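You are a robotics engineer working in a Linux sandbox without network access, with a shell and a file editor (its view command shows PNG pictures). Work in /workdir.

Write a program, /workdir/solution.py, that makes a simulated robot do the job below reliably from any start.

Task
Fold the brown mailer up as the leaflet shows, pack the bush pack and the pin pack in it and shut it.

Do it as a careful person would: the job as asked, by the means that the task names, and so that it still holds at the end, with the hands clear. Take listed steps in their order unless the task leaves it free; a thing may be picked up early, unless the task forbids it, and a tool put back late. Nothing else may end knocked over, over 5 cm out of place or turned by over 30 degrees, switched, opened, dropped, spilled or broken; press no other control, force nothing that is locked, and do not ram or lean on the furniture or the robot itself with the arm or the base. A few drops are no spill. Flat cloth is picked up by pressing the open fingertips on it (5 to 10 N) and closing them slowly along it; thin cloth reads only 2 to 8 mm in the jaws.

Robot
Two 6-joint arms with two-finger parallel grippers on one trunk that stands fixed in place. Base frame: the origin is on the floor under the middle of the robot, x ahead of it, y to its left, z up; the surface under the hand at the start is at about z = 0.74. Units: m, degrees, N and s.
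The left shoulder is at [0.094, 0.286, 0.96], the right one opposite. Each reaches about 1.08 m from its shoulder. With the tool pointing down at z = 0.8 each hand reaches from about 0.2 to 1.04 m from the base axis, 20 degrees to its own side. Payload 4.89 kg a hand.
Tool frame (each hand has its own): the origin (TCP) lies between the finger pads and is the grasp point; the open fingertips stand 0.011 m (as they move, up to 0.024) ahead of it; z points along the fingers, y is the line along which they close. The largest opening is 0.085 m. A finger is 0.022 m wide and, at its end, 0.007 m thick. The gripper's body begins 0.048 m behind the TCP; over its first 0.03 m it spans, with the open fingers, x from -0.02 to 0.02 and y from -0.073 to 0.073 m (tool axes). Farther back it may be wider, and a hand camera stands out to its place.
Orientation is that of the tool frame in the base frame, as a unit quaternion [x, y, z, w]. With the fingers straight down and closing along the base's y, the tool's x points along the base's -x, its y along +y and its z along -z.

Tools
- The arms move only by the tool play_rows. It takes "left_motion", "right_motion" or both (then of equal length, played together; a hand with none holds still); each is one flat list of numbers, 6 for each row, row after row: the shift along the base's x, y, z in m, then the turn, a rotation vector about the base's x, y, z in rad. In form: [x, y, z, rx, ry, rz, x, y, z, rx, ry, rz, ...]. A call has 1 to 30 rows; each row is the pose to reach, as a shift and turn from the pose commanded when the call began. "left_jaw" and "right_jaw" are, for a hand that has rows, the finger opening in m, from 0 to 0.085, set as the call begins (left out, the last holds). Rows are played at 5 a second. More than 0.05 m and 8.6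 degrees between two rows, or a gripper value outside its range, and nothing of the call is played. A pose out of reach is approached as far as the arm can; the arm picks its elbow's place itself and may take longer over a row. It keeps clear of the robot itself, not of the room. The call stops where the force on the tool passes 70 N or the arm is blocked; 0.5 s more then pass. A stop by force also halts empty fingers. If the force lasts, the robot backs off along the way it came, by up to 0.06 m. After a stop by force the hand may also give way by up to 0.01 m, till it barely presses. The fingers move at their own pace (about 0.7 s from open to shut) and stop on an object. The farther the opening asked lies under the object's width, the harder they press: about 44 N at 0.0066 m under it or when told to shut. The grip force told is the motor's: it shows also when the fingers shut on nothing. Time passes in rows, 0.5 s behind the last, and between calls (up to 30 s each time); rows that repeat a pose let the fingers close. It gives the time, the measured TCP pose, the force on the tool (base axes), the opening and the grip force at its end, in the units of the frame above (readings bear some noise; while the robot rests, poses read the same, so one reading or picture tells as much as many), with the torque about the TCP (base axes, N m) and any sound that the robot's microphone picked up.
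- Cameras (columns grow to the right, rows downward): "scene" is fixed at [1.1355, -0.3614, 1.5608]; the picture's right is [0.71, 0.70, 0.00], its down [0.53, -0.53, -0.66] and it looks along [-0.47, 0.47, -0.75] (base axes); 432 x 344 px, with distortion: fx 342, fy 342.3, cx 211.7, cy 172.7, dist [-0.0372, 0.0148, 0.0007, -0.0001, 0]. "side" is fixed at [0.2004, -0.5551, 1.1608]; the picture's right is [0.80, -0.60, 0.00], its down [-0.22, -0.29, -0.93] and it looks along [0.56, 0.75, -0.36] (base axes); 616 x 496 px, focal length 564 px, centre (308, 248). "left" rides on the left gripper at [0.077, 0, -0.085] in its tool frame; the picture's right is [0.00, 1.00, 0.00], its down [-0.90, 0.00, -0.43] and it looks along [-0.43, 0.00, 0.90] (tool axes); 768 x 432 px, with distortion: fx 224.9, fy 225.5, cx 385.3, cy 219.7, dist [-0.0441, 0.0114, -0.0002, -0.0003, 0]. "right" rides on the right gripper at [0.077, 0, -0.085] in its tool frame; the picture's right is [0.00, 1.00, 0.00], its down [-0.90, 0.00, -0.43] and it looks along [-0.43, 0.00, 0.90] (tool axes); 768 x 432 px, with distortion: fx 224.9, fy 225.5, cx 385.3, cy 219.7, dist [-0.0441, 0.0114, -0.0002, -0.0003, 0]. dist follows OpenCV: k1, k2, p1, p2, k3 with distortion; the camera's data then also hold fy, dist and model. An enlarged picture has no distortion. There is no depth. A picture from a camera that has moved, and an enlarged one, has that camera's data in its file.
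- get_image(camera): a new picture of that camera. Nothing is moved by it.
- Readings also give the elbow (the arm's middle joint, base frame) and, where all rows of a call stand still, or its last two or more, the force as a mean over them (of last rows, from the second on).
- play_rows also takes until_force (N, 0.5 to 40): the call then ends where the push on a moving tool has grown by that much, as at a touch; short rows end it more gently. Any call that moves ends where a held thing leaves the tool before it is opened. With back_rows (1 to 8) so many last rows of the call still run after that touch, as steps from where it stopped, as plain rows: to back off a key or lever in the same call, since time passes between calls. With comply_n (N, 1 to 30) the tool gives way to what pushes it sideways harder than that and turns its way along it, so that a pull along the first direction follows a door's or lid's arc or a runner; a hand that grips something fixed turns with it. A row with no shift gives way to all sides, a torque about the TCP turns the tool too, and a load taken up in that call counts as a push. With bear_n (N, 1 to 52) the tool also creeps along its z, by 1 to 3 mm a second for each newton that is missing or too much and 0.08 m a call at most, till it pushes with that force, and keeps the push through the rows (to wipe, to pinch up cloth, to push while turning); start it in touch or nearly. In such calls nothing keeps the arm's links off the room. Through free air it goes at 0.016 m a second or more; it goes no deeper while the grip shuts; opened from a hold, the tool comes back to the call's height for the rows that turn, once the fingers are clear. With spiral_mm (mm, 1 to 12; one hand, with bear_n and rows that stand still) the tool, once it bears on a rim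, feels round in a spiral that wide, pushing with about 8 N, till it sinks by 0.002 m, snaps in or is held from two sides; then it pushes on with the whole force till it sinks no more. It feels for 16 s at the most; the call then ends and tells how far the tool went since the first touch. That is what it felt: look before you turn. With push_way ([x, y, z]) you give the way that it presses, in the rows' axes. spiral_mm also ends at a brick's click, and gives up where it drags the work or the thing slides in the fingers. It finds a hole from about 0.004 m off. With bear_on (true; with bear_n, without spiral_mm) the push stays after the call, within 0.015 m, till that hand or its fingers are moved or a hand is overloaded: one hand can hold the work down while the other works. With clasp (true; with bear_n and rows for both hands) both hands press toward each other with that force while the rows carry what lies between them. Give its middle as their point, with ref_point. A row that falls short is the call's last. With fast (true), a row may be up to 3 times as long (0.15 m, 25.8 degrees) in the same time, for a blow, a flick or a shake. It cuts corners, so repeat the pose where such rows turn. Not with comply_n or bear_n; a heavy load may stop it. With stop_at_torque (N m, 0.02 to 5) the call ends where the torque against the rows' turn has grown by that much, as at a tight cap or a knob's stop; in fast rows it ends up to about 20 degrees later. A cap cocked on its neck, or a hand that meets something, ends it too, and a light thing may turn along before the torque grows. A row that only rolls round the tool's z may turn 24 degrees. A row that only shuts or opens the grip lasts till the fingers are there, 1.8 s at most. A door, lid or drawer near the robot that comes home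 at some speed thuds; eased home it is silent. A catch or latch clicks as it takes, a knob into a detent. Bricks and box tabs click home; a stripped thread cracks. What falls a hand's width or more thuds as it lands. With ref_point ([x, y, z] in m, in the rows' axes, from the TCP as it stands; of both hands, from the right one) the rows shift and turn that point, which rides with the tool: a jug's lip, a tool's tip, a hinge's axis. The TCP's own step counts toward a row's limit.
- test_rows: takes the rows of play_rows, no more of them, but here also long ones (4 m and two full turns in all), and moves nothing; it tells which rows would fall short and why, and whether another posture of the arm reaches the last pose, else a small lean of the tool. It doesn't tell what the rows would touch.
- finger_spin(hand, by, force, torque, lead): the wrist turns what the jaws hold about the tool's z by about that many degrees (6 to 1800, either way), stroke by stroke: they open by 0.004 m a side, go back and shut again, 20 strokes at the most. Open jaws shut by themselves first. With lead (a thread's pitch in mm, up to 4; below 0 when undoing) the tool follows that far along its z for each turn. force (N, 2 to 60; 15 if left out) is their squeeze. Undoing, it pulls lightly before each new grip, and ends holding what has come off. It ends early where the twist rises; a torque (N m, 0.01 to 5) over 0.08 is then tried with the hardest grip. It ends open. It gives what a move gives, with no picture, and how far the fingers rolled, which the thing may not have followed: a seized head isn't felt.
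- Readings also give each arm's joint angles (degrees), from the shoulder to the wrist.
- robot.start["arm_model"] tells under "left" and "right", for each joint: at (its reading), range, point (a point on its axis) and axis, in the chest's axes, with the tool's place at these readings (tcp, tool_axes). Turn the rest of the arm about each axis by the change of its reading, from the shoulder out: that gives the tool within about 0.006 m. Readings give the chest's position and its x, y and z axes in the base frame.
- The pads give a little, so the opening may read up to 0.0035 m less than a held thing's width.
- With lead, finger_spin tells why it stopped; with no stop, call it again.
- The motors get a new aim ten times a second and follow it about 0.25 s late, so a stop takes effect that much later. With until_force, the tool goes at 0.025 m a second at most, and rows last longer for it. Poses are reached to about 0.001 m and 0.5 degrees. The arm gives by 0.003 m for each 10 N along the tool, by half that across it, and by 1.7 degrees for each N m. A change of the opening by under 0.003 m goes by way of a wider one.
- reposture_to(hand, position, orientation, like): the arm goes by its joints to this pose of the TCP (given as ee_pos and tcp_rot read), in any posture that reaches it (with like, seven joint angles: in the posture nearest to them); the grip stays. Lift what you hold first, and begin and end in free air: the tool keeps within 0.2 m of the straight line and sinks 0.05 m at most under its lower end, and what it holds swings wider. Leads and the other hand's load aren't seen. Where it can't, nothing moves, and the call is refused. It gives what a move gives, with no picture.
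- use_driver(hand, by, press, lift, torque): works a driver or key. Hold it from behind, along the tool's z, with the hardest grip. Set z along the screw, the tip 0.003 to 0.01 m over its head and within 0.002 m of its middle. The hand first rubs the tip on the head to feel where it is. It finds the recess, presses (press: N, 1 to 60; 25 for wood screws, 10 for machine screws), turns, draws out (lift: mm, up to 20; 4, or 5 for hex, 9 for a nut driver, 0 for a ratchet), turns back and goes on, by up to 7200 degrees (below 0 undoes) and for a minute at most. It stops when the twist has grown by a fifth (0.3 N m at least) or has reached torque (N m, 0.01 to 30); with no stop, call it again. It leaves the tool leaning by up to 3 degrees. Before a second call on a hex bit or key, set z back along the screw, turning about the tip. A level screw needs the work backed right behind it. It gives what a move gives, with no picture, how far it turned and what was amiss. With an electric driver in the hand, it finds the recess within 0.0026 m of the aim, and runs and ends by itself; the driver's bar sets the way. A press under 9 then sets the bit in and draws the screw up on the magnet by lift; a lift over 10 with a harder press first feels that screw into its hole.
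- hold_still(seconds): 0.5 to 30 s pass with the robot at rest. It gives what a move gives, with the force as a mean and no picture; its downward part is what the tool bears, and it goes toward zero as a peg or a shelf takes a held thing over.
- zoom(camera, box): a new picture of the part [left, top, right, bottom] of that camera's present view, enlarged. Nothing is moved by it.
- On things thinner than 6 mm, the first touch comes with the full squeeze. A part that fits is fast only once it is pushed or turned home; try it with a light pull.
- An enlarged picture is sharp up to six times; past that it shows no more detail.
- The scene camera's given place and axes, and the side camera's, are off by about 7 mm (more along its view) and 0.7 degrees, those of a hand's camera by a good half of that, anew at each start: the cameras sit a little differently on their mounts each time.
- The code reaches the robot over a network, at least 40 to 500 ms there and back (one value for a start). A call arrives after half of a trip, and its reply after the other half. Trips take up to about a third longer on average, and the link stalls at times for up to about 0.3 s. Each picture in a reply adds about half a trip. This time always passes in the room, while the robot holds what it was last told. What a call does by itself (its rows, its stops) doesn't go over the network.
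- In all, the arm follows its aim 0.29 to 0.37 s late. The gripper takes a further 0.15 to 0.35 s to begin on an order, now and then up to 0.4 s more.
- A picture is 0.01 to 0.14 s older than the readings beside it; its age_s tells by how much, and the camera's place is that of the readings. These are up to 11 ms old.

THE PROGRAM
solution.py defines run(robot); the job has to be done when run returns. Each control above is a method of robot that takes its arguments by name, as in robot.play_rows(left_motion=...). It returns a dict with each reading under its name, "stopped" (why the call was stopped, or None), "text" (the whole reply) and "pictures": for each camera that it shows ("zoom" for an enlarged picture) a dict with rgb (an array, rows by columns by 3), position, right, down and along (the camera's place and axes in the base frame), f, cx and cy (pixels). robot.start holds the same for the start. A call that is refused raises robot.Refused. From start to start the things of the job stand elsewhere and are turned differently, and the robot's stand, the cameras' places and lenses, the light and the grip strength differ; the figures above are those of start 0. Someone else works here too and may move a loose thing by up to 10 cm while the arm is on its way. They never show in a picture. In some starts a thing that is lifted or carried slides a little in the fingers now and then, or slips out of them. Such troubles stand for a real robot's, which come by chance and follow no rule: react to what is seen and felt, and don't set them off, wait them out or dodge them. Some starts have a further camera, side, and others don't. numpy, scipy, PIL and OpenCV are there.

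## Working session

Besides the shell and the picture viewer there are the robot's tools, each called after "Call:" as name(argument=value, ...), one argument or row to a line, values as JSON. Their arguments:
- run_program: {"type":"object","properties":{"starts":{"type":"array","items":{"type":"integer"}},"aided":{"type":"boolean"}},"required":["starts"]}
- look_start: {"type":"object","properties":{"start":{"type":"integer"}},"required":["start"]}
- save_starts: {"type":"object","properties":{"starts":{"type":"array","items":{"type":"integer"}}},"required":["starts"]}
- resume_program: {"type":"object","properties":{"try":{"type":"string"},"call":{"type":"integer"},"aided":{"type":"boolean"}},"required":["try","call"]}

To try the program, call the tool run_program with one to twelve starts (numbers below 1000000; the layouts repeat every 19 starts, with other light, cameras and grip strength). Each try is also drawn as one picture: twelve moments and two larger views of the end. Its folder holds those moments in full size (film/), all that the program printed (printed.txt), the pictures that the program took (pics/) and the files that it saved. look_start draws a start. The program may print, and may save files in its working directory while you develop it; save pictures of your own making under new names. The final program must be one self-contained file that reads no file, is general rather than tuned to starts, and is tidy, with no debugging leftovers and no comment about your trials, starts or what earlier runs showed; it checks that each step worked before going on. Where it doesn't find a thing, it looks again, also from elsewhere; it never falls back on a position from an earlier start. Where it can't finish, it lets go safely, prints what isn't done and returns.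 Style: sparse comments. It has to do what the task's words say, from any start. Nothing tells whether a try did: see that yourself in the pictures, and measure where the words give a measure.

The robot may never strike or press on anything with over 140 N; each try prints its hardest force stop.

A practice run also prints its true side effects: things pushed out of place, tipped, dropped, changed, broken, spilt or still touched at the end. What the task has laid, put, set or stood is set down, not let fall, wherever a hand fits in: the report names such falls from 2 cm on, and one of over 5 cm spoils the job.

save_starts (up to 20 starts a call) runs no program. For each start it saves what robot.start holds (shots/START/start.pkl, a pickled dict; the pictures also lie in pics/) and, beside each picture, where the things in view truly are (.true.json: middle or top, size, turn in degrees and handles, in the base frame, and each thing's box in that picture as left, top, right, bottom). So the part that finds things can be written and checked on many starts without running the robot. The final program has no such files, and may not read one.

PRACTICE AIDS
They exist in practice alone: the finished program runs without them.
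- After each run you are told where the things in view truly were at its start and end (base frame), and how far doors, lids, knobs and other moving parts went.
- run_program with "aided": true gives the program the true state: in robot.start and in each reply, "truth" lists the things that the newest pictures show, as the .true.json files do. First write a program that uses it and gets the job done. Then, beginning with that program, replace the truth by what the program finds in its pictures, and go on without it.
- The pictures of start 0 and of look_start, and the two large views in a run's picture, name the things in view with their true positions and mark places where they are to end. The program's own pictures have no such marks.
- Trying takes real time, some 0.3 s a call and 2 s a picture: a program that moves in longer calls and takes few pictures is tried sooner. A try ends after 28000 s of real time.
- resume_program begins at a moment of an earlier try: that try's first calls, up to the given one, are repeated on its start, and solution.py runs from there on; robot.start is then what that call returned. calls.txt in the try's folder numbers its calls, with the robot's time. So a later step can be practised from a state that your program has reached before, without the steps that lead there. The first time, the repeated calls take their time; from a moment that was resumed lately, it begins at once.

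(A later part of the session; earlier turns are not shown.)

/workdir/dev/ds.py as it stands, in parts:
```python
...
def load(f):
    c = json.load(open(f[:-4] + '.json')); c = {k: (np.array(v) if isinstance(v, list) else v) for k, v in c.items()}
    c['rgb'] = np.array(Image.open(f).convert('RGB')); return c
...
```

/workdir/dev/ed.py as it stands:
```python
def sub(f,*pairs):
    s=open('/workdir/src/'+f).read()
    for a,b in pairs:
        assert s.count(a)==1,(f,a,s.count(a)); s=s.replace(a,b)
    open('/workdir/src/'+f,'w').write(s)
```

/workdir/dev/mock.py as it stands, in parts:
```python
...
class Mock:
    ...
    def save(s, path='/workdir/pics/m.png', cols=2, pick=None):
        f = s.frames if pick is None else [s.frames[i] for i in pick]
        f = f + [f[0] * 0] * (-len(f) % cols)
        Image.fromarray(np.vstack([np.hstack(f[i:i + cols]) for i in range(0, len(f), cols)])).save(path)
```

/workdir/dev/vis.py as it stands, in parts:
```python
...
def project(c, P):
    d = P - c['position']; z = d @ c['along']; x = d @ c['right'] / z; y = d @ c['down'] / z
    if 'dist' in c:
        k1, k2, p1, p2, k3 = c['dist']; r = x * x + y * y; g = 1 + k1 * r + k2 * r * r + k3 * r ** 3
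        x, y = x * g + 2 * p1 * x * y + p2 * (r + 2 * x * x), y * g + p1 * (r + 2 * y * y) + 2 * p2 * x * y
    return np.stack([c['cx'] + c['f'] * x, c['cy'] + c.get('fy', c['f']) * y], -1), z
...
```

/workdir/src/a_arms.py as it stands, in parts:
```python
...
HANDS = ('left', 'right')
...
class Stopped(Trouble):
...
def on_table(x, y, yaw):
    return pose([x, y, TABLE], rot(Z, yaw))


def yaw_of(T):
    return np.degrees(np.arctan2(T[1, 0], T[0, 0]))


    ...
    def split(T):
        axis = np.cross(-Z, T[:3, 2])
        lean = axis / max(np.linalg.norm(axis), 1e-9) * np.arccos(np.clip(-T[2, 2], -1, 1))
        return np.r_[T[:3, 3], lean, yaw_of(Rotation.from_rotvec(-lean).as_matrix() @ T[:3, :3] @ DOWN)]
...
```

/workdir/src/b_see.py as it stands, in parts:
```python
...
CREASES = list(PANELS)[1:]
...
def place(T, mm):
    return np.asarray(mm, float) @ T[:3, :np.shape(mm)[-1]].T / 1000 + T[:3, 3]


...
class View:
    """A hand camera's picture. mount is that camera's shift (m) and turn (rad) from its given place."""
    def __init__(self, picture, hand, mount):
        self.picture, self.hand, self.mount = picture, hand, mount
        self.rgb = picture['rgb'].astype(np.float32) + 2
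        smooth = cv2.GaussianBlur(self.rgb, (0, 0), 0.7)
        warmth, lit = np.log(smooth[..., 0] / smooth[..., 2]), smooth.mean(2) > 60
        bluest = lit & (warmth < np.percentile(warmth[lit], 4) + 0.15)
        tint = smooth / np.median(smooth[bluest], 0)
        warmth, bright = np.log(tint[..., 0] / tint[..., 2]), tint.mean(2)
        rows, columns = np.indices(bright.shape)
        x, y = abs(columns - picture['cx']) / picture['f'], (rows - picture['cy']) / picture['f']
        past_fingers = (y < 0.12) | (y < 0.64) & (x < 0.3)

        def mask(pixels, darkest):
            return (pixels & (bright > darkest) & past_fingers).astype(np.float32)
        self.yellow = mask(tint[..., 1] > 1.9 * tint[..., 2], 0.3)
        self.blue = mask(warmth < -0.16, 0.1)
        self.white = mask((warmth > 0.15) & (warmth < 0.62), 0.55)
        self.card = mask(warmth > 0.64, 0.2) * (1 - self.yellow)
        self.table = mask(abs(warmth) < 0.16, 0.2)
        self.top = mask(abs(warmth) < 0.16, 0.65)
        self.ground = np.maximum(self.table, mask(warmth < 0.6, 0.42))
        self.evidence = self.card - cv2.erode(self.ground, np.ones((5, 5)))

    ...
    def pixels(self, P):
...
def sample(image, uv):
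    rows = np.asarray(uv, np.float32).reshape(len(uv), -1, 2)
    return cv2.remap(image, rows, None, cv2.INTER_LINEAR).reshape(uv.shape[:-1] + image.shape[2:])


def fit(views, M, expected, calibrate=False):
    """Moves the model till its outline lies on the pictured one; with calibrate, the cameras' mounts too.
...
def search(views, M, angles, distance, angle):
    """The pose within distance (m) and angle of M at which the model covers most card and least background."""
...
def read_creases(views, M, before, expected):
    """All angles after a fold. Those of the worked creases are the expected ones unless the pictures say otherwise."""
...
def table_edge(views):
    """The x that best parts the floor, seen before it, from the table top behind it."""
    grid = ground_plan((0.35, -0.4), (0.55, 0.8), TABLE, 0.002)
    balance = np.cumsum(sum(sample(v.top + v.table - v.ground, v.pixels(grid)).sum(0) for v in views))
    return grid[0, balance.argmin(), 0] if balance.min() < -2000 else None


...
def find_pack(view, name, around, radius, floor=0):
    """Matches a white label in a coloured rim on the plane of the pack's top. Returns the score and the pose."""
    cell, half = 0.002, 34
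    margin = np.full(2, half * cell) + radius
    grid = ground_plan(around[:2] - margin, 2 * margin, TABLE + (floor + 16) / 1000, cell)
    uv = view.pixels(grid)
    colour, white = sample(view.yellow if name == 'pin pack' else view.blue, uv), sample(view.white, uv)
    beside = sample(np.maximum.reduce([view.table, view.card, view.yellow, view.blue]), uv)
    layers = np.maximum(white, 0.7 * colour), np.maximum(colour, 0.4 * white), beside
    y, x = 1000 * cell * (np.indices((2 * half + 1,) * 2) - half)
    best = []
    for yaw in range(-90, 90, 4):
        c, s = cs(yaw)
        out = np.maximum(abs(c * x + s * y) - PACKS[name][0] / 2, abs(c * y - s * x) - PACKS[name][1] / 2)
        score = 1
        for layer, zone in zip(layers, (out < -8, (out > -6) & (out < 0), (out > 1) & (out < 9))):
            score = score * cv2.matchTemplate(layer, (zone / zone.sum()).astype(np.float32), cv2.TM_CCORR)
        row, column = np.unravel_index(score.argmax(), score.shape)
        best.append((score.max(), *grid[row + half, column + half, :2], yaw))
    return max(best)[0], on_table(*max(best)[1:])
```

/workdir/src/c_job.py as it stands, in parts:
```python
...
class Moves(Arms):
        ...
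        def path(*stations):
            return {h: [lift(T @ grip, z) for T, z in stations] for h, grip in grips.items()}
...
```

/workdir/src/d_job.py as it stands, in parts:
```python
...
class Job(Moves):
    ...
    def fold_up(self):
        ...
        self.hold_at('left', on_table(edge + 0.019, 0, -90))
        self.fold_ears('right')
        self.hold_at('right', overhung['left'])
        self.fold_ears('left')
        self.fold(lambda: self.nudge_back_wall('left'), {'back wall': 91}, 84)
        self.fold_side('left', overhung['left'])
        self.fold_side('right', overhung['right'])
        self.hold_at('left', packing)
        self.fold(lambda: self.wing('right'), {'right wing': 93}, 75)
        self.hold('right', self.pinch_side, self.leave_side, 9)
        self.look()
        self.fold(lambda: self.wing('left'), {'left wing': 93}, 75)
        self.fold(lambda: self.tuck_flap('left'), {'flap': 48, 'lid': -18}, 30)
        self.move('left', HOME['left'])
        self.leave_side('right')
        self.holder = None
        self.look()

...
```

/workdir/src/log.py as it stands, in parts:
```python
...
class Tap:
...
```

View /workdir/pics/s.png

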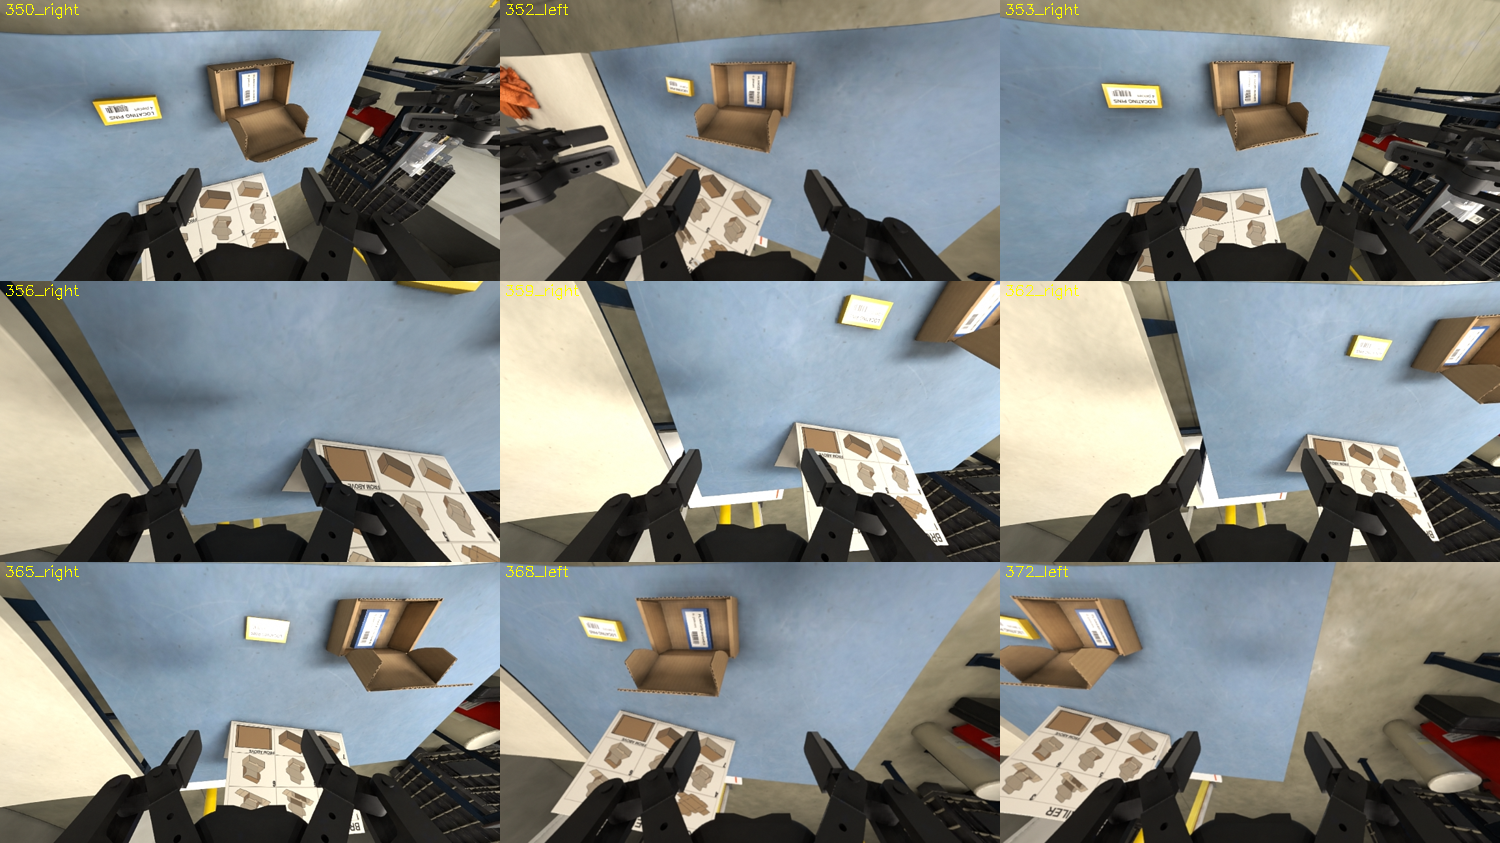

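```bash
cd /workdir; cat dev/mkr.py; cat src/g_dev.py; cat src/log.py; cat dev/mkd.sh; cat > dev/crop.py <<'E'
import glob, numpy as np, cv2, sys
from PIL import Image
sys.path.insert(0,'/workdir/dev'); import vis
p=np.array(eval(sys.argv[1])); r=int(sys.argv[2]); tiles=[]
for f in sys.argv[3:]:
    c=vis.load(f); uv,_=vis.project(c,p); u,v=np.clip(uv,0,[767,431]).astype(int)
    a=np.pad(c['rgb'],((r,r),(r,r),(0,0)))[v:v+2*r,u:u+2*r]
    a=cv2.resize(a,(320,320),interpolation=cv2.INTER_CUBIC); cv2.putText(a,f.split('/')[-1],(4,14),0,.5,(255,255,0),1); tiles.append(a)
n=min(4,len(tiles)); tiles+=[tiles[0]*0]*(-len(tiles)%n)
Image.fromarray(np.vstack([np.hstack(tiles[i:i+n]) for i in range(0,len(tiles),n)])).save('/workdir/pics/s.png')
E
python3 dev/crop.py .67,.08,.81 90 $(ls runs/042_start137560/pics/*.png | tail -4)
```

```text
# usage: mkr.py RUN CALL holder 'code' [angles-json]  -> solution.py that goes on from that call
import sys,json,subprocess,re
sys.path.insert(0,'/workdir/dev')
import numpy as np
run,call,holder,body=sys.argv[1],int(sys.argv[2]),sys.argv[3],sys.argv[4]
L=[json.loads(l) for l in open('/workdir/runs/%s/looks.jsonl'%run)]
nxt=[l for l in L if l['call']>call]; l=nxt[0] if nxt else L[-1]
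txt=open('/workdir/runs/%s/log.txt'%run).read()
m=re.search(r'survey edge (\S+) q \[.*?\] (\[\[.*\]\])',txt); edge=float(m.group(1)); mo=json.loads(m.group(2))
packs={}
for q in L:
    if q['call']<=call:
        for k in ('pin pack','bush pack'):
            if k in q['known']: packs[k]=(*q['known'][k]['centre'][:2],q['known'][k]['yaw'])
ang={**l['angles'],**(json.loads(sys.argv[5]) if len(sys.argv)>5 else {})}
open('/workdir/src/h_resume.py','w').write('''

def run(robot):
    global TAP
    TAP = Tap(robot); j = Job(TAP); self = j
    j.M = np.array(%r); j.angles = j.seen = %r; j.edge = %r; j.holder = %s
    j.mounts = dict(zip(HANDS, np.array(%r) / 1000)); j.packs = {k: on_table(*v) for k, v in %r.items()}
    try:
        %s
    except Trouble as e: print('TROUBLE', e)
'''%(l['M'],ang,edge,repr(holder) if holder!='-' else None,mo,packs,body.replace('\n','\n        ')))
subprocess.run('cd /workdir; dev/mk.sh src/a_arms.py src/b_see.py src/c_job.py src/d_job.py src/f_run.py src/log.py src/g_dev.py src/h_resume.py',shell=True)
_run, _Job = run, Job
class Job(_Job):
    def __init__(s, robot): robot.job = s; super().__init__(robot)
    def say(s, t): s.robot.f.write('%d # %s\n' % (s.robot.n, t)); s.robot.f.flush()
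    def look(s, expected=None, offsets=FROM_ABOVE):
        n = s.robot.n; del SHARES[:]
        try: return super().look(expected, offsets)
        finally:
            t = s.robot.known.get('brown mailer'); e = ''
            if t: e = 'err %.1f,%.1f,%.1f' % (*(1000 * s.M[:2, :2].T @ (s.M[:2, 3] - t['centre'][:2])), (yaw_of(s.M) - t['yaw'] + 180) % 360 - 180)
            s.say('look %.3f,%.3f,%.1f %s q %s %s' % (*s.M[:2, 3], yaw_of(s.M), e, ','.join('%.2f' % q for q in SHARES[1::2]), ' '.join('%s=%.0f/%.0f' % (''.join(w[0] for w in k.split()), s.angles[k], s.seen[k]) for k in dict.fromkeys(['back wall', 'front wall', *(expected or {})]) if k in (expected or {}) or s.angles[k])))
    def attempt(s, what, action, check, tries=3):
        count = [0]
        def act():
            count[0] += 1
            if count[0] > 1 and 'slide' not in what: print('retry', s.robot.n, what); s.say('RETRY ' + what)
            try: action()
            except Stopped as e: print('stopped', s.robot.n, what, str(e)[:80]); raise
        return super().attempt(what, act, check, tries)
    def survey(s):
        super().survey(); s.say('survey edge %.3f q %s %s' % (s.edge, SHARES, [np.round(1000 * m, 1).tolist() for m in s.mounts.values()]))
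SHARES = []; _fit, _find_pack = fit, find_pack
def fit(*a, **k):
    r = _fit(*a, **k); SHARES.append(round(float(r[2]), 2)); return r
def find_pack(view, name, around, radius, floor=0):
    score, P = _find_pack(view, name, around, radius, floor); t = TAP.known.get(name)
    TAP.job.say('%s %.2f %.3f,%.3f,%.0f%s' % (name, score, *P[:2, 3], yaw_of(P), ' err %.0f' % (1000 * np.hypot(*(P[:2, 3] - t['centre'][:2]))) if t else '')); return score, P
def run(robot):
    global TAP
    TAP = Tap(robot); _run(TAP)


import sys, json
EDGES = {0:.55,1:.55,2:.6,3:.6,4:.65,5:.55,6:.55,7:.65,8:.65,9:.55,10:.55,11:.6,12:.6,13:.6,14:.65,15:.6,16:.55,17:.6,18:.7}
STARTS = {0:(0.783,0.286),1:(0.737,0.139),2:(0.786,0.031),3:(0.713,0.04),4:(0.786,-0.015),5:(0.735,0.006),6:(0.71,0.037),7:(0.767,0.016),8:(0.758,0.027),9:(0.802,0.097),10:(0.757,-0.049),11:(0.783,-0.166),12:(0.788,-0.073),13:(0.788,0.138),14:(0.777,-0.059),15:(0.757,0.074),16:(0.804,0.004),17:(0.775,-0.006),18:(0.848,0.08)}
class Tap:
    def __init__(s, robot):
        s.r = robot; s.start = robot.start; s.Refused = robot.Refused; s.n = 0; s.known = {}; s.job = None; s.st = None
        s.f = open('log.txt', 'w'); s.g = open('looks.jsonl', 'w'); s.note(robot.start)
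    def note(s, r):
        s.now = {t['name'].replace('brown mailer ', ''): t for t in r.get('truth', [])}; s.known.update(s.now)
    def where(s):
        f = sys._getframe(2); names = []
        while f:
            if f.f_code.co_name not in ('play', 'go', 'move', 'jaw', 'wait', 'call', 'run', 'work', 'where', 'attempt', 'act', 'fold', '<genexpr>', '<lambda>', '<dictcomp>', '<listcomp>') and f.f_code.co_filename == sys._getframe().f_code.co_filename: names.append(f.f_code.co_name)
            f = f.f_back
        return '/'.join(names[::-1][-2:])
    def __getattr__(s, name):
        def call(**kw):
            r = getattr(s.r, name)(**kw); s.n += 1; s.note(r); j = s.job; w = s.where()
            M = getattr(j, 'M', None); M = np.eye(4) if M is None else M
            if name in ('get_image', 'zoom'):
                s.g.write(json.dumps(dict(call=s.n, camera=kw['camera'], M=M.tolist(), known={k: {q: v[q] for q in ('centre', 'yaw', 'tilt', 'now') if q in v} for k, v in s.known.items()}, fresh=list(s.now), tool=j.at(kw['camera']).tolist(), angles=getattr(j, 'angles', None), where=w)) + '\n'); s.g.flush()
            f = lambda v, d=0: ','.join('%.*f' % (d, x) for x in v)
            ang = ' '.join('%s=%.0f' % (''.join(x[0] for x in k.split()), v['now']) for k, v in sorted(s.now.items()) if 'now' in v and abs(v['now']) > 0.5)
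            out = '%d %.0fs %s: %s' % (s.n, r.get('time_s', -1), w if name == 'play_rows' else w + '*' + name[:4], ang)
            for k in ('brown mailer', 'pin pack', 'bush pack'):
                m = s.now.get(k); st = m and (m['centre'], m['yaw'], m.get('tilt'))
                if m and st != s.__dict__.get(k): out += ' %s%s %s t%s' % (k[:3], *st); s.__dict__[k] = st
            Mi = np.linalg.inv(M)
            for h in HANDS:
                if h + '_motion' in kw or name == 'hold_still':
                    out += ' |%s p%s F%s g%.1f' % (h[0], f(1000 * (Mi @ np.r_[r[h + '_ee_pos'], 1])[:3], 1), f(Mi[:3, :3] @ r[h + '_wrist_force'], 1), 1000 * r[h + '_finger_gap'])
                    if h + '_motion' in kw: out += ' e' + f(1000 * Mi[:3, :3] @ (r[h + '_ee_pos'] - j.aim[h][:3, 3] - kw[h + '_motion'][-6:-3]), 1)
            extra = [l for l in r['text'].split('\n') if not l.startswith(('left_', 'right_', 'chest', 'time_s', 'left joints', 'right joints'))] if name in ('play_rows', 'hold_still') else []
            s.f.write(out + ' ' + ' '.join('!! ' + x for x in extra if x) + '\n'); s.f.flush()
            return r
        return call
cd /workdir; dev/mk.sh src/a_arms.py src/b_see.py src/c_job.py src/d_job.py src/f_run.py src/log.py src/g_dev.py
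```

View /workdir/pics/s.png

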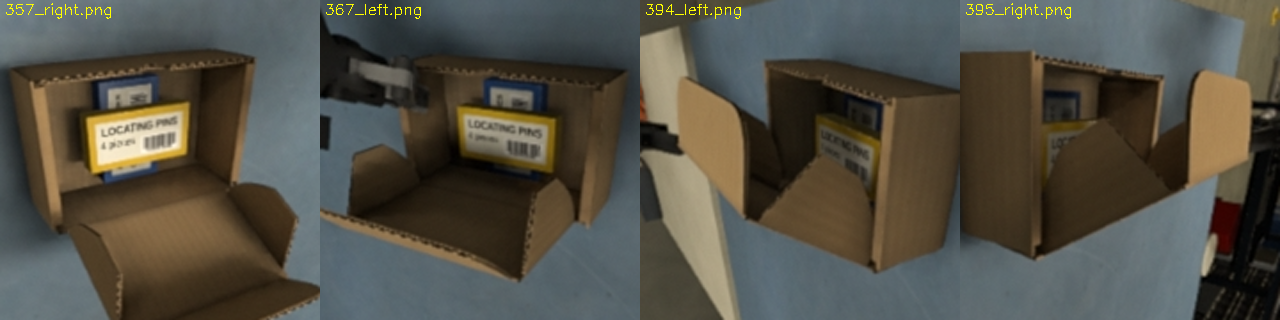

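```bash
cd /workdir; cat > dev/rs.py <<'E'
# usage: rs.py RUN CALL holder 'x,y,yaw' 'angles' 'expected' 'code' -> resume solution.py for an unaided run
import sys,glob,json,subprocess,os,pickle
sys.path.insert(0,'/workdir/dev'); import numpy as np, vis
exec(open('/workdir/dev/final_042.py').read().split('def run(')[0])
run,call,holder=sys.argv[1],int(sys.argv[2]),sys.argv[3]
d='/workdir/runs/%s/'%run
fs=sorted(glob.glob(d+'pics/*_left.png')+glob.glob(d+'pics/*_right.png')); fs=[f for f in fs if not os.path.basename(f).startswith('000')]
calls=[int(l.split()[0]) for l in open(d+'calls.txt') if 'get_image' in l]; assert len(calls)==len(fs),(len(calls),len(fs))
hand=lambda f:f[:-4].split('_')[-1]
if os.path.exists(d+'sv.pkl'): mounts,edge=pickle.load(open(d+'sv.pkl','rb'))
else:
    mounts={h:np.zeros(6) for h in HANDS}; views=[View(vis.load(f),hand(f),mounts[hand(f)]) for f in fs[:8]]; a=dict.fromkeys(CREASES,0)
    M=search(views[:2],on_table(.77,0,0),a,.36,180); M,_,q=fit(views,search(views,M,a,.04,20),a,calibrate=True); edge=table_edge(views); print('survey',q,edge)
    pickle.dump((mounts,edge),open(d+'sv.pkl','wb'))
BOX={**dict.fromkeys(CREASES,90),'left wing':93,'right wing':93,'lid':-18,'flap':48}
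ang={**BOX,**eval(sys.argv[5])}; exp=eval(sys.argv[6]); M=on_table(*eval(sys.argv[4]))
last=[i for i,c in enumerate(calls) if c<=call][-1]; idx=[last-1,last] if calls[last-1]==calls[last]-1 else [last]
views=[View(vis.load(fs[i]),hand(fs[i]),mounts[hand(fs[i])]) for i in idx]
first=fit(views,M,{**ang,**exp}); a=read_creases(views,first[0],ang,exp); M,seen,q=fit(views,first[0],a)
print([fs[i][-14:] for i in idx],'M',M[:2,3],yaw_of(M),q,{k:round(float(seen[k]),1) for k in ('lid','flap','back wall','front wall')})
fl=lambda a:{k:float(v) for k,v in a.items()}
open('/workdir/src/h_resume.py','w').write('''

def run(robot):
    global TAP
    TAP = Tap(robot); j = Job(TAP); self = j
    j.M = np.array(%r); j.angles = %r; j.seen = %r; j.edge = %r; j.holder = %s
    j.mounts = dict(zip(HANDS, np.array(%r)))
    try:
        %s
    except Trouble as e: print('TROUBLE', e)
'''%(M.tolist(),fl({**a,**{k:seen[k] for k in exp}}),fl(seen),float(edge),repr(holder) if holder!='-' else None,[m.tolist() for m in mounts.values()],sys.argv[7].replace('\\n','\n').replace('\n','\n        ')))
subprocess.run('cd /workdir; dev/mk.sh src/a_arms.py src/b_see.py src/c_job.py src/d_job.py src/f_run.py src/log.py src/g_dev.py src/h_resume.py',shell=True)
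E
python3 dev/rs.py 042_start137560 319 - .659,.08,-90 '{}' "{'lid':3,'flap':42}" "self.shut('left', self.seen['lid'] + self.seen['back wall'] - 90)\nself.look({'lid': 90, 'flap': 89}, FROM_THE_SIDE)"
```

```text
survey 0.9352941176470588 0.552
['s/367_left.png'] M [0.6610388  0.08149903] -89.45699676065614 0.9264214046822743 {'lid': 2.6, 'flap': 41.7, 'back wall': 91.7, 'front wall': 86.9}
```

Call:
resume_program(
  try="042_start137560",
  call=319,
  aided=true,
)

```text
start 137560: the program ran to its end; ended at 808 s after 31 calls; force stops 0; side effects: none; picture: runs/043_start137560/film.png
truly, at the start (base frame, m): brown mailer middle [0.783, 0.286, 0.741], turned -179.0 degrees; bush pack middle [0.693, 0.479, 0.748], turned 139.0 degrees; brown mailer inside top [0.783, 0.282, 0.743], turned -179.0 degrees; pin pack middle [0.756, -0.219, 0.748], turned 145.0 degrees; brown mailer right lid wing middle [0.689, 0.124, 0.741], turned to 0.0 degrees (shut 90.0, open 0.0); brown mailer tuck flap middle [0.789, 0.051, 0.741], turned to -0.0 degrees (shut 90.0, open 0.0); brown mailer lid middle [0.787, 0.126, 0.741], turned to -0.0 degrees (shut 90.0, open 0.0); brown mailer right back ear middle [0.678, 0.204, 0.741], turned to 0.0 degrees (shut 90.0, open 0.0)
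truly, at the end (base frame, m): brown mailer middle [0.62, 0.222, 0.741], turned -176.0 degrees; bush pack middle [0.708, 0.537, 0.748], turned 138.0 degrees; brown mailer inside top [0.62, 0.218, 0.743], turned -176.0 degrees; pin pack middle [0.825, -0.384, 0.748], turned 146.0 degrees; brown mailer tuck flap middle [0.623, 0.176, 0.925], turned to 1.1 degrees (shut 90.0, open 0.0); brown mailer lid middle [0.623, 0.174, 0.849], turned to -2.4 degrees (shut 90.0, open 0.0); brown mailer left lid wing middle [0.721, 0.181, 0.85], turned to -0.6 degrees (shut 90.0, open 0.0); brown mailer right lid wing middle [0.526, 0.168, 0.85], turned to 1.2 degrees (shut 90.0, open 0.0); brown mailer back wall middle [0.624, 0.172, 0.771], turned to 93.0 degrees (shut 90.0, open 0.0); brown mailer front wall middle [0.616, 0.285, 0.768], turned to 66.0 degrees (shut 90.0, open 0.0); brown mailer left back ear middle [0.729, 0.17, 0.77], turned to -24.4 degrees (shut 90.0, open 0.0); brown mailer left front ear middle [0.723, 0.293, 0.766], turned to -1.3 degrees (shut 90.0, open 0.0); brown mailer right back ear middle [0.52, 0.154, 0.77], turned to -29.8 degrees (shut 90.0, open 0.0); brown mailer left outer wall middle [0.737, 0.23, 0.742], turned to 0.0 degrees (shut 90.0, open 0.0); brown mailer right front ear middle [0.509, 0.278, 0.766], turned to -1.3 degrees (shut 90.0, open 0.0); brown mailer left wall top middle [0.77, 0.233, 0.742], turned to 0.5 degrees (shut 90.0, open 0.0)
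truly, parts that move: brown mailer right lid wing turns from 90 (shut) to 0 (open) degrees: 0 at the start, -2.5 to 1.5 on the way, 1.2 at the end; brown mailer tuck flap turns from 90 (shut) to 0 (open) degrees: -0 at the start, -4.7 to 1.5 on the way, 1.1 at the end; brown mailer lid turns from 90 (shut) to 0 (open) degrees: -0 at the start, -17.1 to 7.8 on the way, -2.4 at the end; brown mailer right back ear turns from 90 (shut) to 0 (open) degrees: 0 at the start, -59 to 0.2 on the way, -29.8 at the end; brown mailer right outer wall turns from 90 (shut) to 0 (open) degrees: -0 at the start, -0.7 to 0.4 on the way, -0 at the end; brown mailer right wall top turns from 90 (shut) to 0 (open) degrees: -0 at the start, -0.1 to 0.7 on the way, -0.1 at the end; brown mailer right front ear turns from 90 (shut) to 0 (open) degrees: -0 at the start, -2.9 to 0.1 on the way, -1.3 at the end; brown mailer right inner wall turns from 90 (shut) to 0 (open) degrees: -0 at the start, -0 to 0.1 on the way, -0 at the end
TROUBLE the mailer could not be made out
```

```bash
cd /workdir; python3 - <<'E'
import glob
for d in sorted(glob.glob('runs/04[012]_start*')):
    L=[l.split() for l in open(d+'/calls.txt')]
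    g=[i for i,l in enumerate(L) if 'get_image' in l[3]]
    a,b=g[-3],g[-2]
    print(d[5:].ljust(16),b-a,' '.join('%.1f'%(float(L[i][1])-float(L[i-1][1])) for i in range(a+6,b-8)))
from PIL import Image
im=Image.open('runs/042_start137560/film/10_774s.png'); print(im.size); im.resize((im.width*2,im.height*2),Image.LANCZOS).save('pics/s.png')
E
```

```text
040_start285     24 3.9 1.6 5.1 3.1 1.4 2.1 1.3 1.5 4.0 1.7
040_start286     24 4.0 1.5 5.2 3.2 1.3 2.2 1.3 1.6 4.0 1.7
040_start287     24 4.3 1.8 5.5 3.6 1.7 2.5 1.6 1.9 4.2 2.1
040_start288     24 4.0 1.6 5.2 3.2 1.4 2.2 1.4 1.6 4.0 1.8
040_start289     25 3.6 1.5 5.2 1.8 1.9 1.3 2.1 1.3 1.5 3.8 1.7
040_start290     25 3.9 1.6 4.9 2.6 1.3 1.4 2.1 1.3 1.5 3.9 1.7
040_start291     25 4.0 1.7 5.3 2.6 2.3 1.4 2.3 1.4 2.3 4.1 1.8
040_start292     24 4.0 1.7 5.4 3.4 1.5 2.4 1.5 1.8 4.1 1.9
040_start293     24 3.8 1.6 5.2 3.3 1.4 2.2 1.4 2.2 4.0 1.8
040_start294     25 4.2 1.7 5.4 3.3 1.2 1.5 2.4 1.6 1.7 4.2 1.9
041_start295     25 4.0 1.6 5.1 2.8 1.3 1.4 2.2 1.3 1.6 4.0 1.8
041_start296     24 4.0 1.5 5.2 3.1 1.3 2.2 1.3 1.5 4.0 1.7
041_start297     24 4.1 1.7 5.3 3.4 1.5 2.3 1.5 1.7 4.1 2.0
041_start298     24 3.9 1.6 5.2 3.1 1.4 2.1 1.3 1.6 3.9 1.7
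041_start299     25 3.9 1.7 5.3 2.4 1.9 1.4 2.3 1.5 1.6 4.1 1.9
041_start300     25 3.9 1.6 5.1 2.6 1.3 1.4 2.1 1.4 2.1 3.9 1.8
041_start301     25 4.0 1.6 5.2 2.4 1.8 1.3 2.2 1.4 1.5 4.0 1.8
041_start302     24 4.0 1.6 5.2 3.2 1.3 2.2 1.4 1.6 3.9 1.8
041_start303     24 4.0 1.7 5.4 3.3 1.6 2.3 1.6 1.7 4.2 1.9
042_start137560  26 4.0 1.5 5.2 2.3 2.4 1.4 2.2 1.4 1.5 1.6 3.6 1.8
042_start251904  25 3.9 1.6 5.1 2.1 1.8 1.3 2.1 1.4 1.5 3.9 1.8
042_start333871  24 4.0 1.6 5.3 3.1 1.4 2.3 1.3 1.7 3.9 1.8
042_start468025  24 4.1 1.6 5.2 3.2 1.4 2.3 1.4 1.6 4.0 1.8
042_start48113   24 4.3 1.9 5.4 3.5 1.6 2.4 1.7 1.9 4.2 2.1
042_start570442  24 4.8 1.6 4.9 3.1 1.3 2.1 1.3 1.5 3.9 1.7
042_start689318  24 4.0 1.5 5.2 3.2 2.0 2.2 1.4 1.6 4.0 1.7
042_start794663  25 4.0 1.7 5.4 2.7 2.6 1.6 2.4 1.6 1.8 4.1 2.0
042_start90217   3 
042_start912750  24 4.1 1.6 5.3 3.3 1.5 2.2 1.5 1.7 4.1 1.8
(640, 400)
```

View /workdir/pics/s.png

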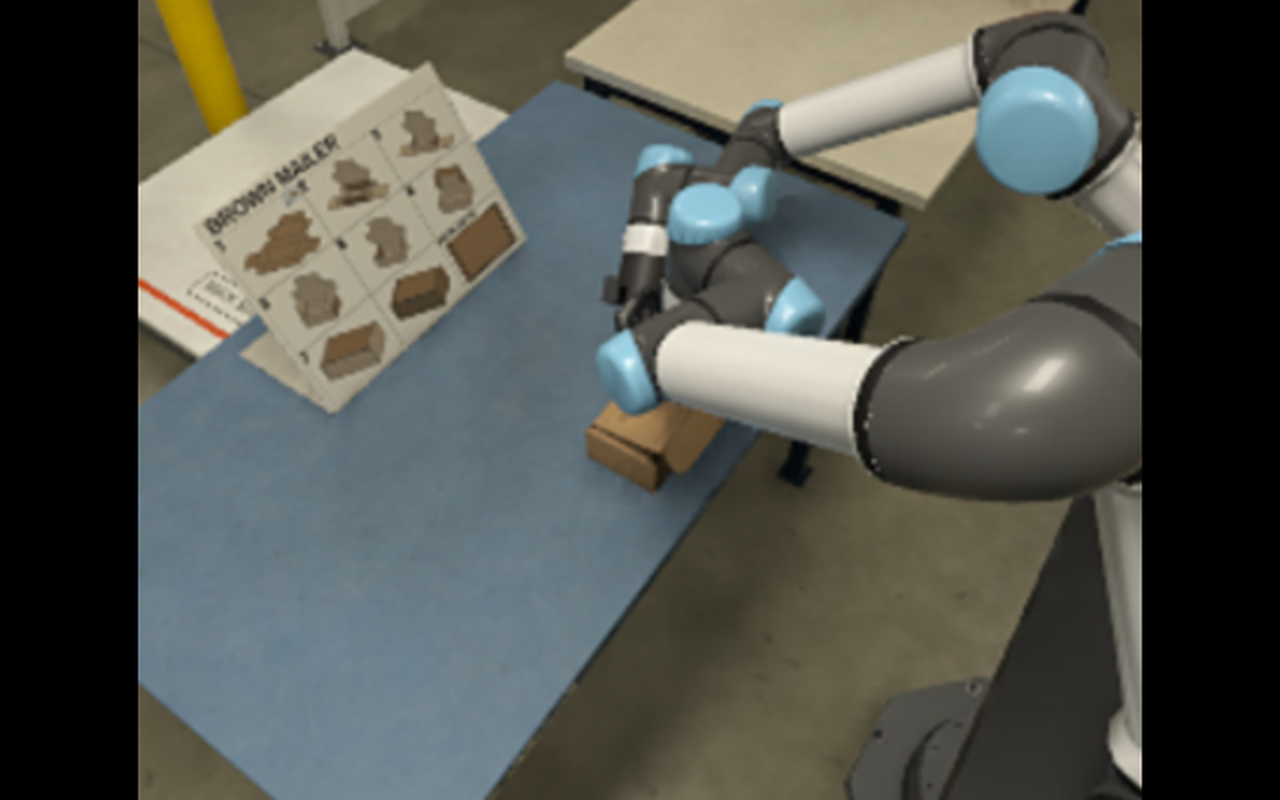

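```bash
cd /workdir; cat > dev/tuck.py <<'E'
import sys,re,glob,numpy as np
for d in sum([sorted(glob.glob('/workdir/runs/%s_start*'%k)) for k in sys.argv[1:]],[]):
    try: L=open(d+'/log.txt').read().split('\n')
    except: continue
    idx=[i for i,l in enumerate(L) if '/backstop:' in l or ' backstop:' in l]
    if not idx: continue
    out=[]
    for l in L[idx[-1]:idx[-1]+5]:
        a=dict(re.findall(r'(\w+)=(-?\d+)',l.split('|')[0]))
        if 'l' not in a or 'tf' not in a: out.append('?'); continue
        A=float(a['l'])+float(a.get('bw',90))-90; f=float(a['tf']); r=np.radians
        y=51.5-99.4*np.sin(r(A))-51.5*np.sin(r(A+f)); z=59.6+99.4*np.cos(r(A))+51.5*np.cos(r(A+f))
        g=re.search(r' g(\S+)',l).group(1)
        out.append('%s/%s(%.0f,%.0f)%s'%(a['l'],a['tf'],y,z,'L' if 'left the tool' in l else ''))
    print(d[14:].replace('_start',' '),*out[:5])
E
python3 dev/tuck.py 033 037 039
```

```text
033 229 4/118(-0,131) 58/116(-38,59) 61/112(-42,55)L 68/104(-48,44) 71/104(-47,39)
033 231 4/119(0,130) 57/120(-35,61) 67/104(-48,46) 69/104(-47,42) 88/92(-47,10)
033 238 4/118(-0,131) 58/118(-36,59) 65/105(-47,49)L 68/104(-48,44) 73/102(-48,36)
033 240 5/118(-2,130) 58/117(-37,59) 64/104(-48,51)L 70/101(-50,41) 69/101(-50,43)
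033 241 5/120(-1,128) 58/118(-36,59) 63/111(-42,52)L 66/105(-47,47) 69/104(-47,42)
033 243 4/116(-1,132) 57/116(-38,61) 63/105(-48,53)L 68/104(-48,44) 67/104(-48,46)
033 244 5/118(-2,130) 58/116(-38,59) 64/105(-48,51)L 68/103(-48,44) 68/103(-48,44)
037 247 5/119(-1,129) 60/117(-37,56) 69/99(-52,43) 69/99(-52,43) 89/90(-48,8)
037 248 4/119(0,130) 57/119(-35,61) 67/103(-49,46) 67/103(-49,46) 87/92(-48,12)
037 249 5/120(-1,128) 58/116(-38,59) 67/99(-52,47)L 68/99(-52,45) 68/99(-52,45)
037 252 6/121(-1,127) 59/118(-36,58) 65/104(-48,49)L 68/103(-48,44) 69/102(-49,43)
037 253 4/120(1,129) 58/118(-36,59) 69/104(-47,42) 71/103(-48,39) 89/91(-47,8)
037 255 5/119(-1,129) 57/118(-36,61) 68/99(-52,45) 68/99(-52,45) 87/92(-48,12)
037 256 6/119(-2,128) 58/118(-36,59) 68/100(-51,45) 68/100(-51,45) 88/91(-48,10)
037 258 4/119(0,130) 57/118(-36,61) 67/103(-49,46) 68/102(-49,44) 88/92(-47,10)
037 261 5/119(-1,129) 58/118(-36,59) 68/103(-48,44) 67/103(-49,46) 87/92(-48,12)
037 264 5/118(-2,130) 58/117(-37,59) 68/102(-49,44) 69/102(-49,43) 88/91(-48,10)
037 265 6/115(-4,131) 8/109(-10,134) 3/68(-4,175) 3/68(-4,175) 3/68(-4,175)
039 270 5/117(-2,130) 58/116(-38,59) 68/101(-50,45) 68/100(-51,45) 86/92(-49,13)
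039 272 5/120(-1,128) 58/116(-38,59) 64/106(-47,51)L 68/104(-48,44) 72/103(-47,37)
039 274 5/118(-2,130) 59/115(-39,58) 64/104(-48,51)L 68/103(-48,44) 70/102(-49,41)
039 275 5/115(-3,132) 58/115(-39,60) 63/105(-48,53)L 68/101(-50,45) 68/101(-50,45)
039 284 5/118(-2,130) 58/118(-36,59) 64/105(-48,51)L 68/104(-48,44) 69/104(-47,42)
```

```bash
cd /workdir; cat > dev/gl.py <<'E'
import sys,glob,time; sys.path.insert(0,'/workdir/dev'); import numpy as np, vis
exec(open('/workdir/src/a_arms.py').read()+open('/workdir/src/b_see.py').read())
for n in ('350_right','352_left','353_right','359_right','362_right','365_right','368_left'):
    c=vis.load('/workdir/runs/042_start90217/pics/%s.png'%n); v=View(c,n[4:],np.zeros(6)); t=time.time()
    s,P=find_pack(v,'pin pack',np.array([.77,0]),[.2,.65])
    T=on_table(.664,-.166,-96)
    px=lambda p:c['rgb'][tuple(np.round(v.pixels(place(T,[p]))[0][::-1]).astype(int))].tolist()
    print(n,'%.2f'%s,P[:2,3].round(3),yaw_of(P).round(),'%.1fs'%(time.time()-t),px((0,19,16)),px((0,-19,16)),px((43,0,16)),px((-43,0,16)),px((30,-10,16)),px((0,50,0)))
E
python3 dev/gl.py; python3 dev/rs.py 042_start137560 346 - .659,.08,-90 "{'lid':3,'flap':42}" "{'lid':90,'flap':89}" "pass"
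```

```text
350_right 0.73 [ 0.664 -0.162] 86.0 0.3s [252, 233, 80] [240, 194, 48] [132, 121, 76] [244, 231, 104] [255, 255, 255] [140, 161, 177]
352_left 0.33 [ 0.664 -0.16 ] 86.0 0.3s [219, 184, 98] [251, 239, 168] [185, 169, 119] [255, 248, 191] [210, 203, 196] [101, 115, 127]
353_right 0.70 [ 0.664 -0.164] 82.0 0.3s [250, 206, 63] [255, 234, 93] [180, 160, 94] [247, 233, 118] [255, 255, 255] [104, 120, 135]
359_right 0.38 [ 0.662 -0.174] 82.0 0.3s [255, 255, 167] [253, 252, 181] [253, 253, 236] [255, 255, 183] [246, 242, 234] [170, 191, 207]
362_right 0.31 [ 0.662 -0.178] 82.0 0.3s [173, 171, 144] [255, 255, 216] [253, 253, 189] [255, 255, 178] [235, 229, 220] [167, 186, 203]
365_right 0.30 [ 0.662 -0.164] 82.0 0.3s [255, 255, 175] [254, 254, 254] [255, 255, 177] [255, 255, 222] [255, 255, 251] [158, 177, 193]
368_left 0.38 [ 0.664 -0.16 ] 86.0 0.3s [184, 173, 114] [254, 252, 194] [184, 181, 142] [255, 253, 192] [252, 248, 243] [134, 152, 168]
['s/394_left.png', '/395_right.png'] M [0.66617702 0.08150136] -95.43724838878066 0.9714285714285714 {'lid': 39.3, 'flap': 66.8, 'back wall': 84.3, 'front wall': 91.3}
```

```bash
cd /workdir; nproc; cat > dev/gl2.py <<'E'
import sys,glob,time,random; sys.path.insert(0,'/workdir/dev'); import numpy as np, vis
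from multiprocessing import Pool
exec(open('/workdir/src/a_arms.py').read()+open('/workdir/src/b_see.py').read())
cv2.setNumThreads(1)
def one(f):
    c=vis.load(f); v=View(c,'left',np.zeros(6)); out=[]
    sm=cv2.GaussianBlur(v.rgb,(0,0),.7); rows,columns=np.indices(v.card.shape)
    x, y = abs(columns - c['cx']) / c['f'], (rows - c['cy']) / c['f']; pf=(y < 0.12) | (y < 0.64) & (x < 0.3)
    for k in range(2):
        s,P=find_pack(v,'pin pack',np.array([.8,0]),[.25,.7]); out+=[round(float(s),2),P[:2,3].round(2).tolist()]
        v.yellow=np.maximum(v.yellow,((sm[...,1]>235)&(sm[...,2]<205)&pf).astype(np.float32))
    return f[14:],out
fs=sorted(glob.glob('/workdir/runs/042_start90217/pics/3[3-7]*_*t.png'))
for d in sorted(glob.glob('/workdir/runs/04[012]_start*')):
    p=sorted(glob.glob(d+'/pics/*_left.png')+glob.glob(d+'/pics/*_right.png')); fs+=p[2:4]+p[-11:-5]
with Pool() as P: R=P.map(one,fs)
for f,o in R:
    if abs(o[0]-o[2])>0.04 or o[1]!=o[3] and o[2]>.2: print(f,o)
print(len(R))
E
python3 dev/gl2.py
```

```text
2
042_start90217/pics/333_left.png [0.35, [0.78, -0.38], 0.44, [0.79, -0.39]]
042_start90217/pics/339_right.png [0.57, [0.79, -0.39], 0.74, [0.79, -0.39]]
042_start90217/pics/350_right.png [0.73, [0.66, -0.16], 0.79, [0.66, -0.16]]
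042_start90217/pics/352_left.png [0.33, [0.66, -0.16], 0.42, [0.66, -0.17]]
042_start90217/pics/353_right.png [0.7, [0.66, -0.16], 0.77, [0.67, -0.16]]
042_start90217/pics/359_right.png [0.38, [0.66, -0.17], 0.67, [0.66, -0.17]]
042_start90217/pics/362_right.png [0.31, [0.66, -0.18], 0.64, [0.66, -0.17]]
042_start90217/pics/365_right.png [0.3, [0.66, -0.16], 0.47, [0.66, -0.17]]
042_start90217/pics/368_left.png [0.38, [0.66, -0.16], 0.59, [0.66, -0.16]]
040_start285/pics/003_right.png [0.65, [0.76, -0.22], 0.7, [0.76, -0.22]]
040_start290/pics/003_right.png [0.5, [0.72, -0.26], 0.58, [0.72, -0.26]]
040_start290/pics/325_left.png [0.34, [0.79, -0.39], 0.36, [0.8, -0.38]]
040_start291/pics/002_left.png [0.39, [0.82, -0.2], 0.47, [0.82, -0.2]]
040_start291/pics/003_right.png [0.42, [0.81, -0.2], 0.49, [0.81, -0.2]]
040_start292/pics/002_left.png [0.44, [0.79, -0.23], 0.55, [0.79, -0.23]]
040_start293/pics/002_left.png [0.4, [0.77, -0.29], 0.48, [0.77, -0.3]]
040_start294/pics/002_left.png [0.53, [0.69, -0.05], 0.6, [0.7, -0.05]]
041_start298/pics/002_left.png [0.43, [0.74, -0.23], 0.51, [0.75, -0.24]]
041_start299/pics/316_right.png [0.62, [0.88, -0.52], 0.66, [0.88, -0.52]]
041_start300/pics/003_right.png [0.59, [0.8, -0.22], 0.64, [0.8, -0.22]]
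041_start301/pics/003_right.png [0.41, [0.64, -0.28], 0.61, [0.64, -0.28]]
041_start301/pics/346_left.png [0.37, [0.76, -0.41], 0.38, [0.77, -0.41]]
041_start301/pics/350_right.png [0.64, [0.77, -0.41], 0.67, [0.77, -0.42]]
041_start302/pics/002_left.png [0.45, [0.65, -0.24], 0.46, [0.65, -0.23]]
041_start302/pics/003_right.png [0.41, [0.65, -0.24], 0.59, [0.65, -0.24]]
041_start303/pics/003_right.png [0.5, [0.78, -0.27], 0.64, [0.78, -0.27]]
041_start303/pics/328_right.png [0.64, [0.8, -0.33], 0.71, [0.8, -0.34]]
042_start468025/pics/003_right.png [0.48, [0.65, -0.24], 0.53, [0.65, -0.24]]
042_start48113/pics/002_left.png [0.47, [0.71, -0.25], 0.59, [0.71, -0.25]]
042_start48113/pics/003_right.png [0.63, [0.71, -0.26], 0.67, [0.7, -0.26]]
042_start48113/pics/333_left.png [0.35, [0.75, -0.32], 0.41, [0.75, -0.33]]
042_start48113/pics/341_right.png [0.53, [0.75, -0.32], 0.55, [0.75, -0.31]]
042_start48113/pics/343_right.png [0.64, [0.75, -0.32], 0.69, [0.75, -0.32]]
042_start570442/pics/002_left.png [0.44, [0.71, -0.25], 1.0, [1.05, -0.7]]
042_start570442/pics/003_right.png [0.58, [0.71, -0.26], 0.67, [0.71, -0.26]]
042_start570442/pics/334_left.png [0.37, [0.79, -0.39], 0.45, [0.79, -0.39]]
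042_start570442/pics/340_right.png [0.58, [0.79, -0.39], 0.66, [0.79, -0.39]]
042_start90217/pics/002_left.png [0.44, [0.71, -0.25], 0.61, [0.71, -0.25]]
042_start90217/pics/003_right.png [0.51, [0.71, -0.26], 0.7, [0.71, -0.26]]
042_start90217/pics/339_right.png [0.57, [0.79, -0.39], 0.74, [0.79, -0.39]]
042_start90217/pics/350_right.png [0.73, [0.66, -0.16], 0.79, [0.66, -0.16]]
042_start90217/pics/352_left.png [0.33, [0.66, -0.16], 0.42, [0.66, -0.17]]
042_start90217/pics/353_right.png [0.7, [0.66, -0.16], 0.77, [0.67, -0.16]]
042_start912750/pics/003_right.png [0.29, [0.69, -0.07], 0.66, [0.7, -0.07]]
042_start912750/pics/315_right.png [0.52, [0.79, -0.32], 0.61, [0.79, -0.32]]
246
```

```bash
cd /workdir; cp src/b_see.py src/b_see_042.py; cp src/c_job.py src/c_job_042.py; cp src/d_job.py src/d_job_042.py; python3 - <<'E'
import sys; sys.path.insert(0,'dev')
from ed import sub
sub('b_see.py',
("""        self.blue = mask(warmth < -0.16, 0.1)
        self.white = mask((warmth > 0.15) & (warmth < 0.62), 0.55)
""","""        self.glaring_yellow = mask((smooth[..., 1] > 235) & (smooth[..., 2] < 0.82 * smooth[..., 1]), 0.3)
        self.blue = mask(warmth < -0.16, 0.1)
        self.white = mask((warmth > 0.15) & (warmth < 0.62), 0.55) * (1 - self.glaring_yellow)
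"""),
("""    layers = np.maximum(white, 0.7 * colour), np.maximum(colour, 0.4 * white), beside
""","""    rim = np.maximum(colour, sample(view.glaring_yellow, uv)) if name == 'pin pack' else colour
    layers = np.maximum(white, 0.7 * colour), np.maximum(rim, 0.4 * white), beside
"""))
E
cat > dev/gl2.py <<'E'
import sys,glob,time,random,pickle; sys.path.insert(0,'/workdir/dev'); import numpy as np, vis, cv2
from multiprocessing import Pool
N=[{},{}]
for n,f in zip(N,('b_see_042','b_see')): exec(open('/workdir/src/a_arms.py').read()+open('/workdir/src/%s.py'%f).read(),n)
cv2.setNumThreads(1)
def one(f):
    c=vis.load(f); out=[]
    for n in N:
        v=n['View'](c,'left',np.zeros(6))
        for name in ('pin pack','bush pack'):
            s,P=n['find_pack'](v,name,np.array([.8,0]),[.25,.7]); out.append((round(float(s),2),P[:2,3].round(2)))
    return f[14:],out
fs=sorted(glob.glob('/workdir/runs/042_start90217/pics/3[5-7]*_*t.png'))
for d in sorted(glob.glob('/workdir/runs/04[012]_start*')):
    p=sorted(glob.glob(d+'/pics/*_left.png')+glob.glob(d+'/pics/*_right.png')); fs+=p[2:4]+p[-14:-5]
with Pool() as P: R=P.map(one,fs)
pickle.dump(R,open('/tmp/gl.pkl','wb')); gain=[]
for f,o in R:
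    for k in (0,1):
        a,b=o[k],o[k+2]; moved=np.hypot(*(a[1]-b[1]))>.025
        if b[0]<a[0]-0.03 or moved and b[0]>.25 or '90217' in f and b[0]>a[0]+.05: print(f,k,a,b)
        elif b[0]>a[0]+.04: gain.append(b[0]-a[0])
print(len(R),len(gain),np.mean(gain))
E
python3 dev/gl2.py
```

```text
042_start90217/pics/352_left.png 0 (0.33, array([ 0.66, -0.16])) (0.41, array([ 0.66, -0.16]))
042_start90217/pics/359_right.png 0 (0.38, array([ 0.66, -0.17])) (0.67, array([ 0.66, -0.17]))
042_start90217/pics/362_right.png 0 (0.31, array([ 0.66, -0.18])) (0.64, array([ 0.66, -0.17]))
042_start90217/pics/365_right.png 0 (0.3, array([ 0.66, -0.16])) (0.47, array([ 0.66, -0.17]))
042_start90217/pics/368_left.png 0 (0.38, array([ 0.66, -0.16])) (0.58, array([ 0.66, -0.16]))
042_start90217/pics/002_left.png 0 (0.44, array([ 0.71, -0.25])) (0.57, array([ 0.71, -0.25]))
042_start90217/pics/003_right.png 0 (0.51, array([ 0.71, -0.26])) (0.7, array([ 0.71, -0.26]))
042_start90217/pics/339_right.png 0 (0.57, array([ 0.79, -0.39])) (0.74, array([ 0.79, -0.39]))
042_start90217/pics/352_left.png 0 (0.33, array([ 0.66, -0.16])) (0.41, array([ 0.66, -0.16]))
328 18 0.09222222222222226
```

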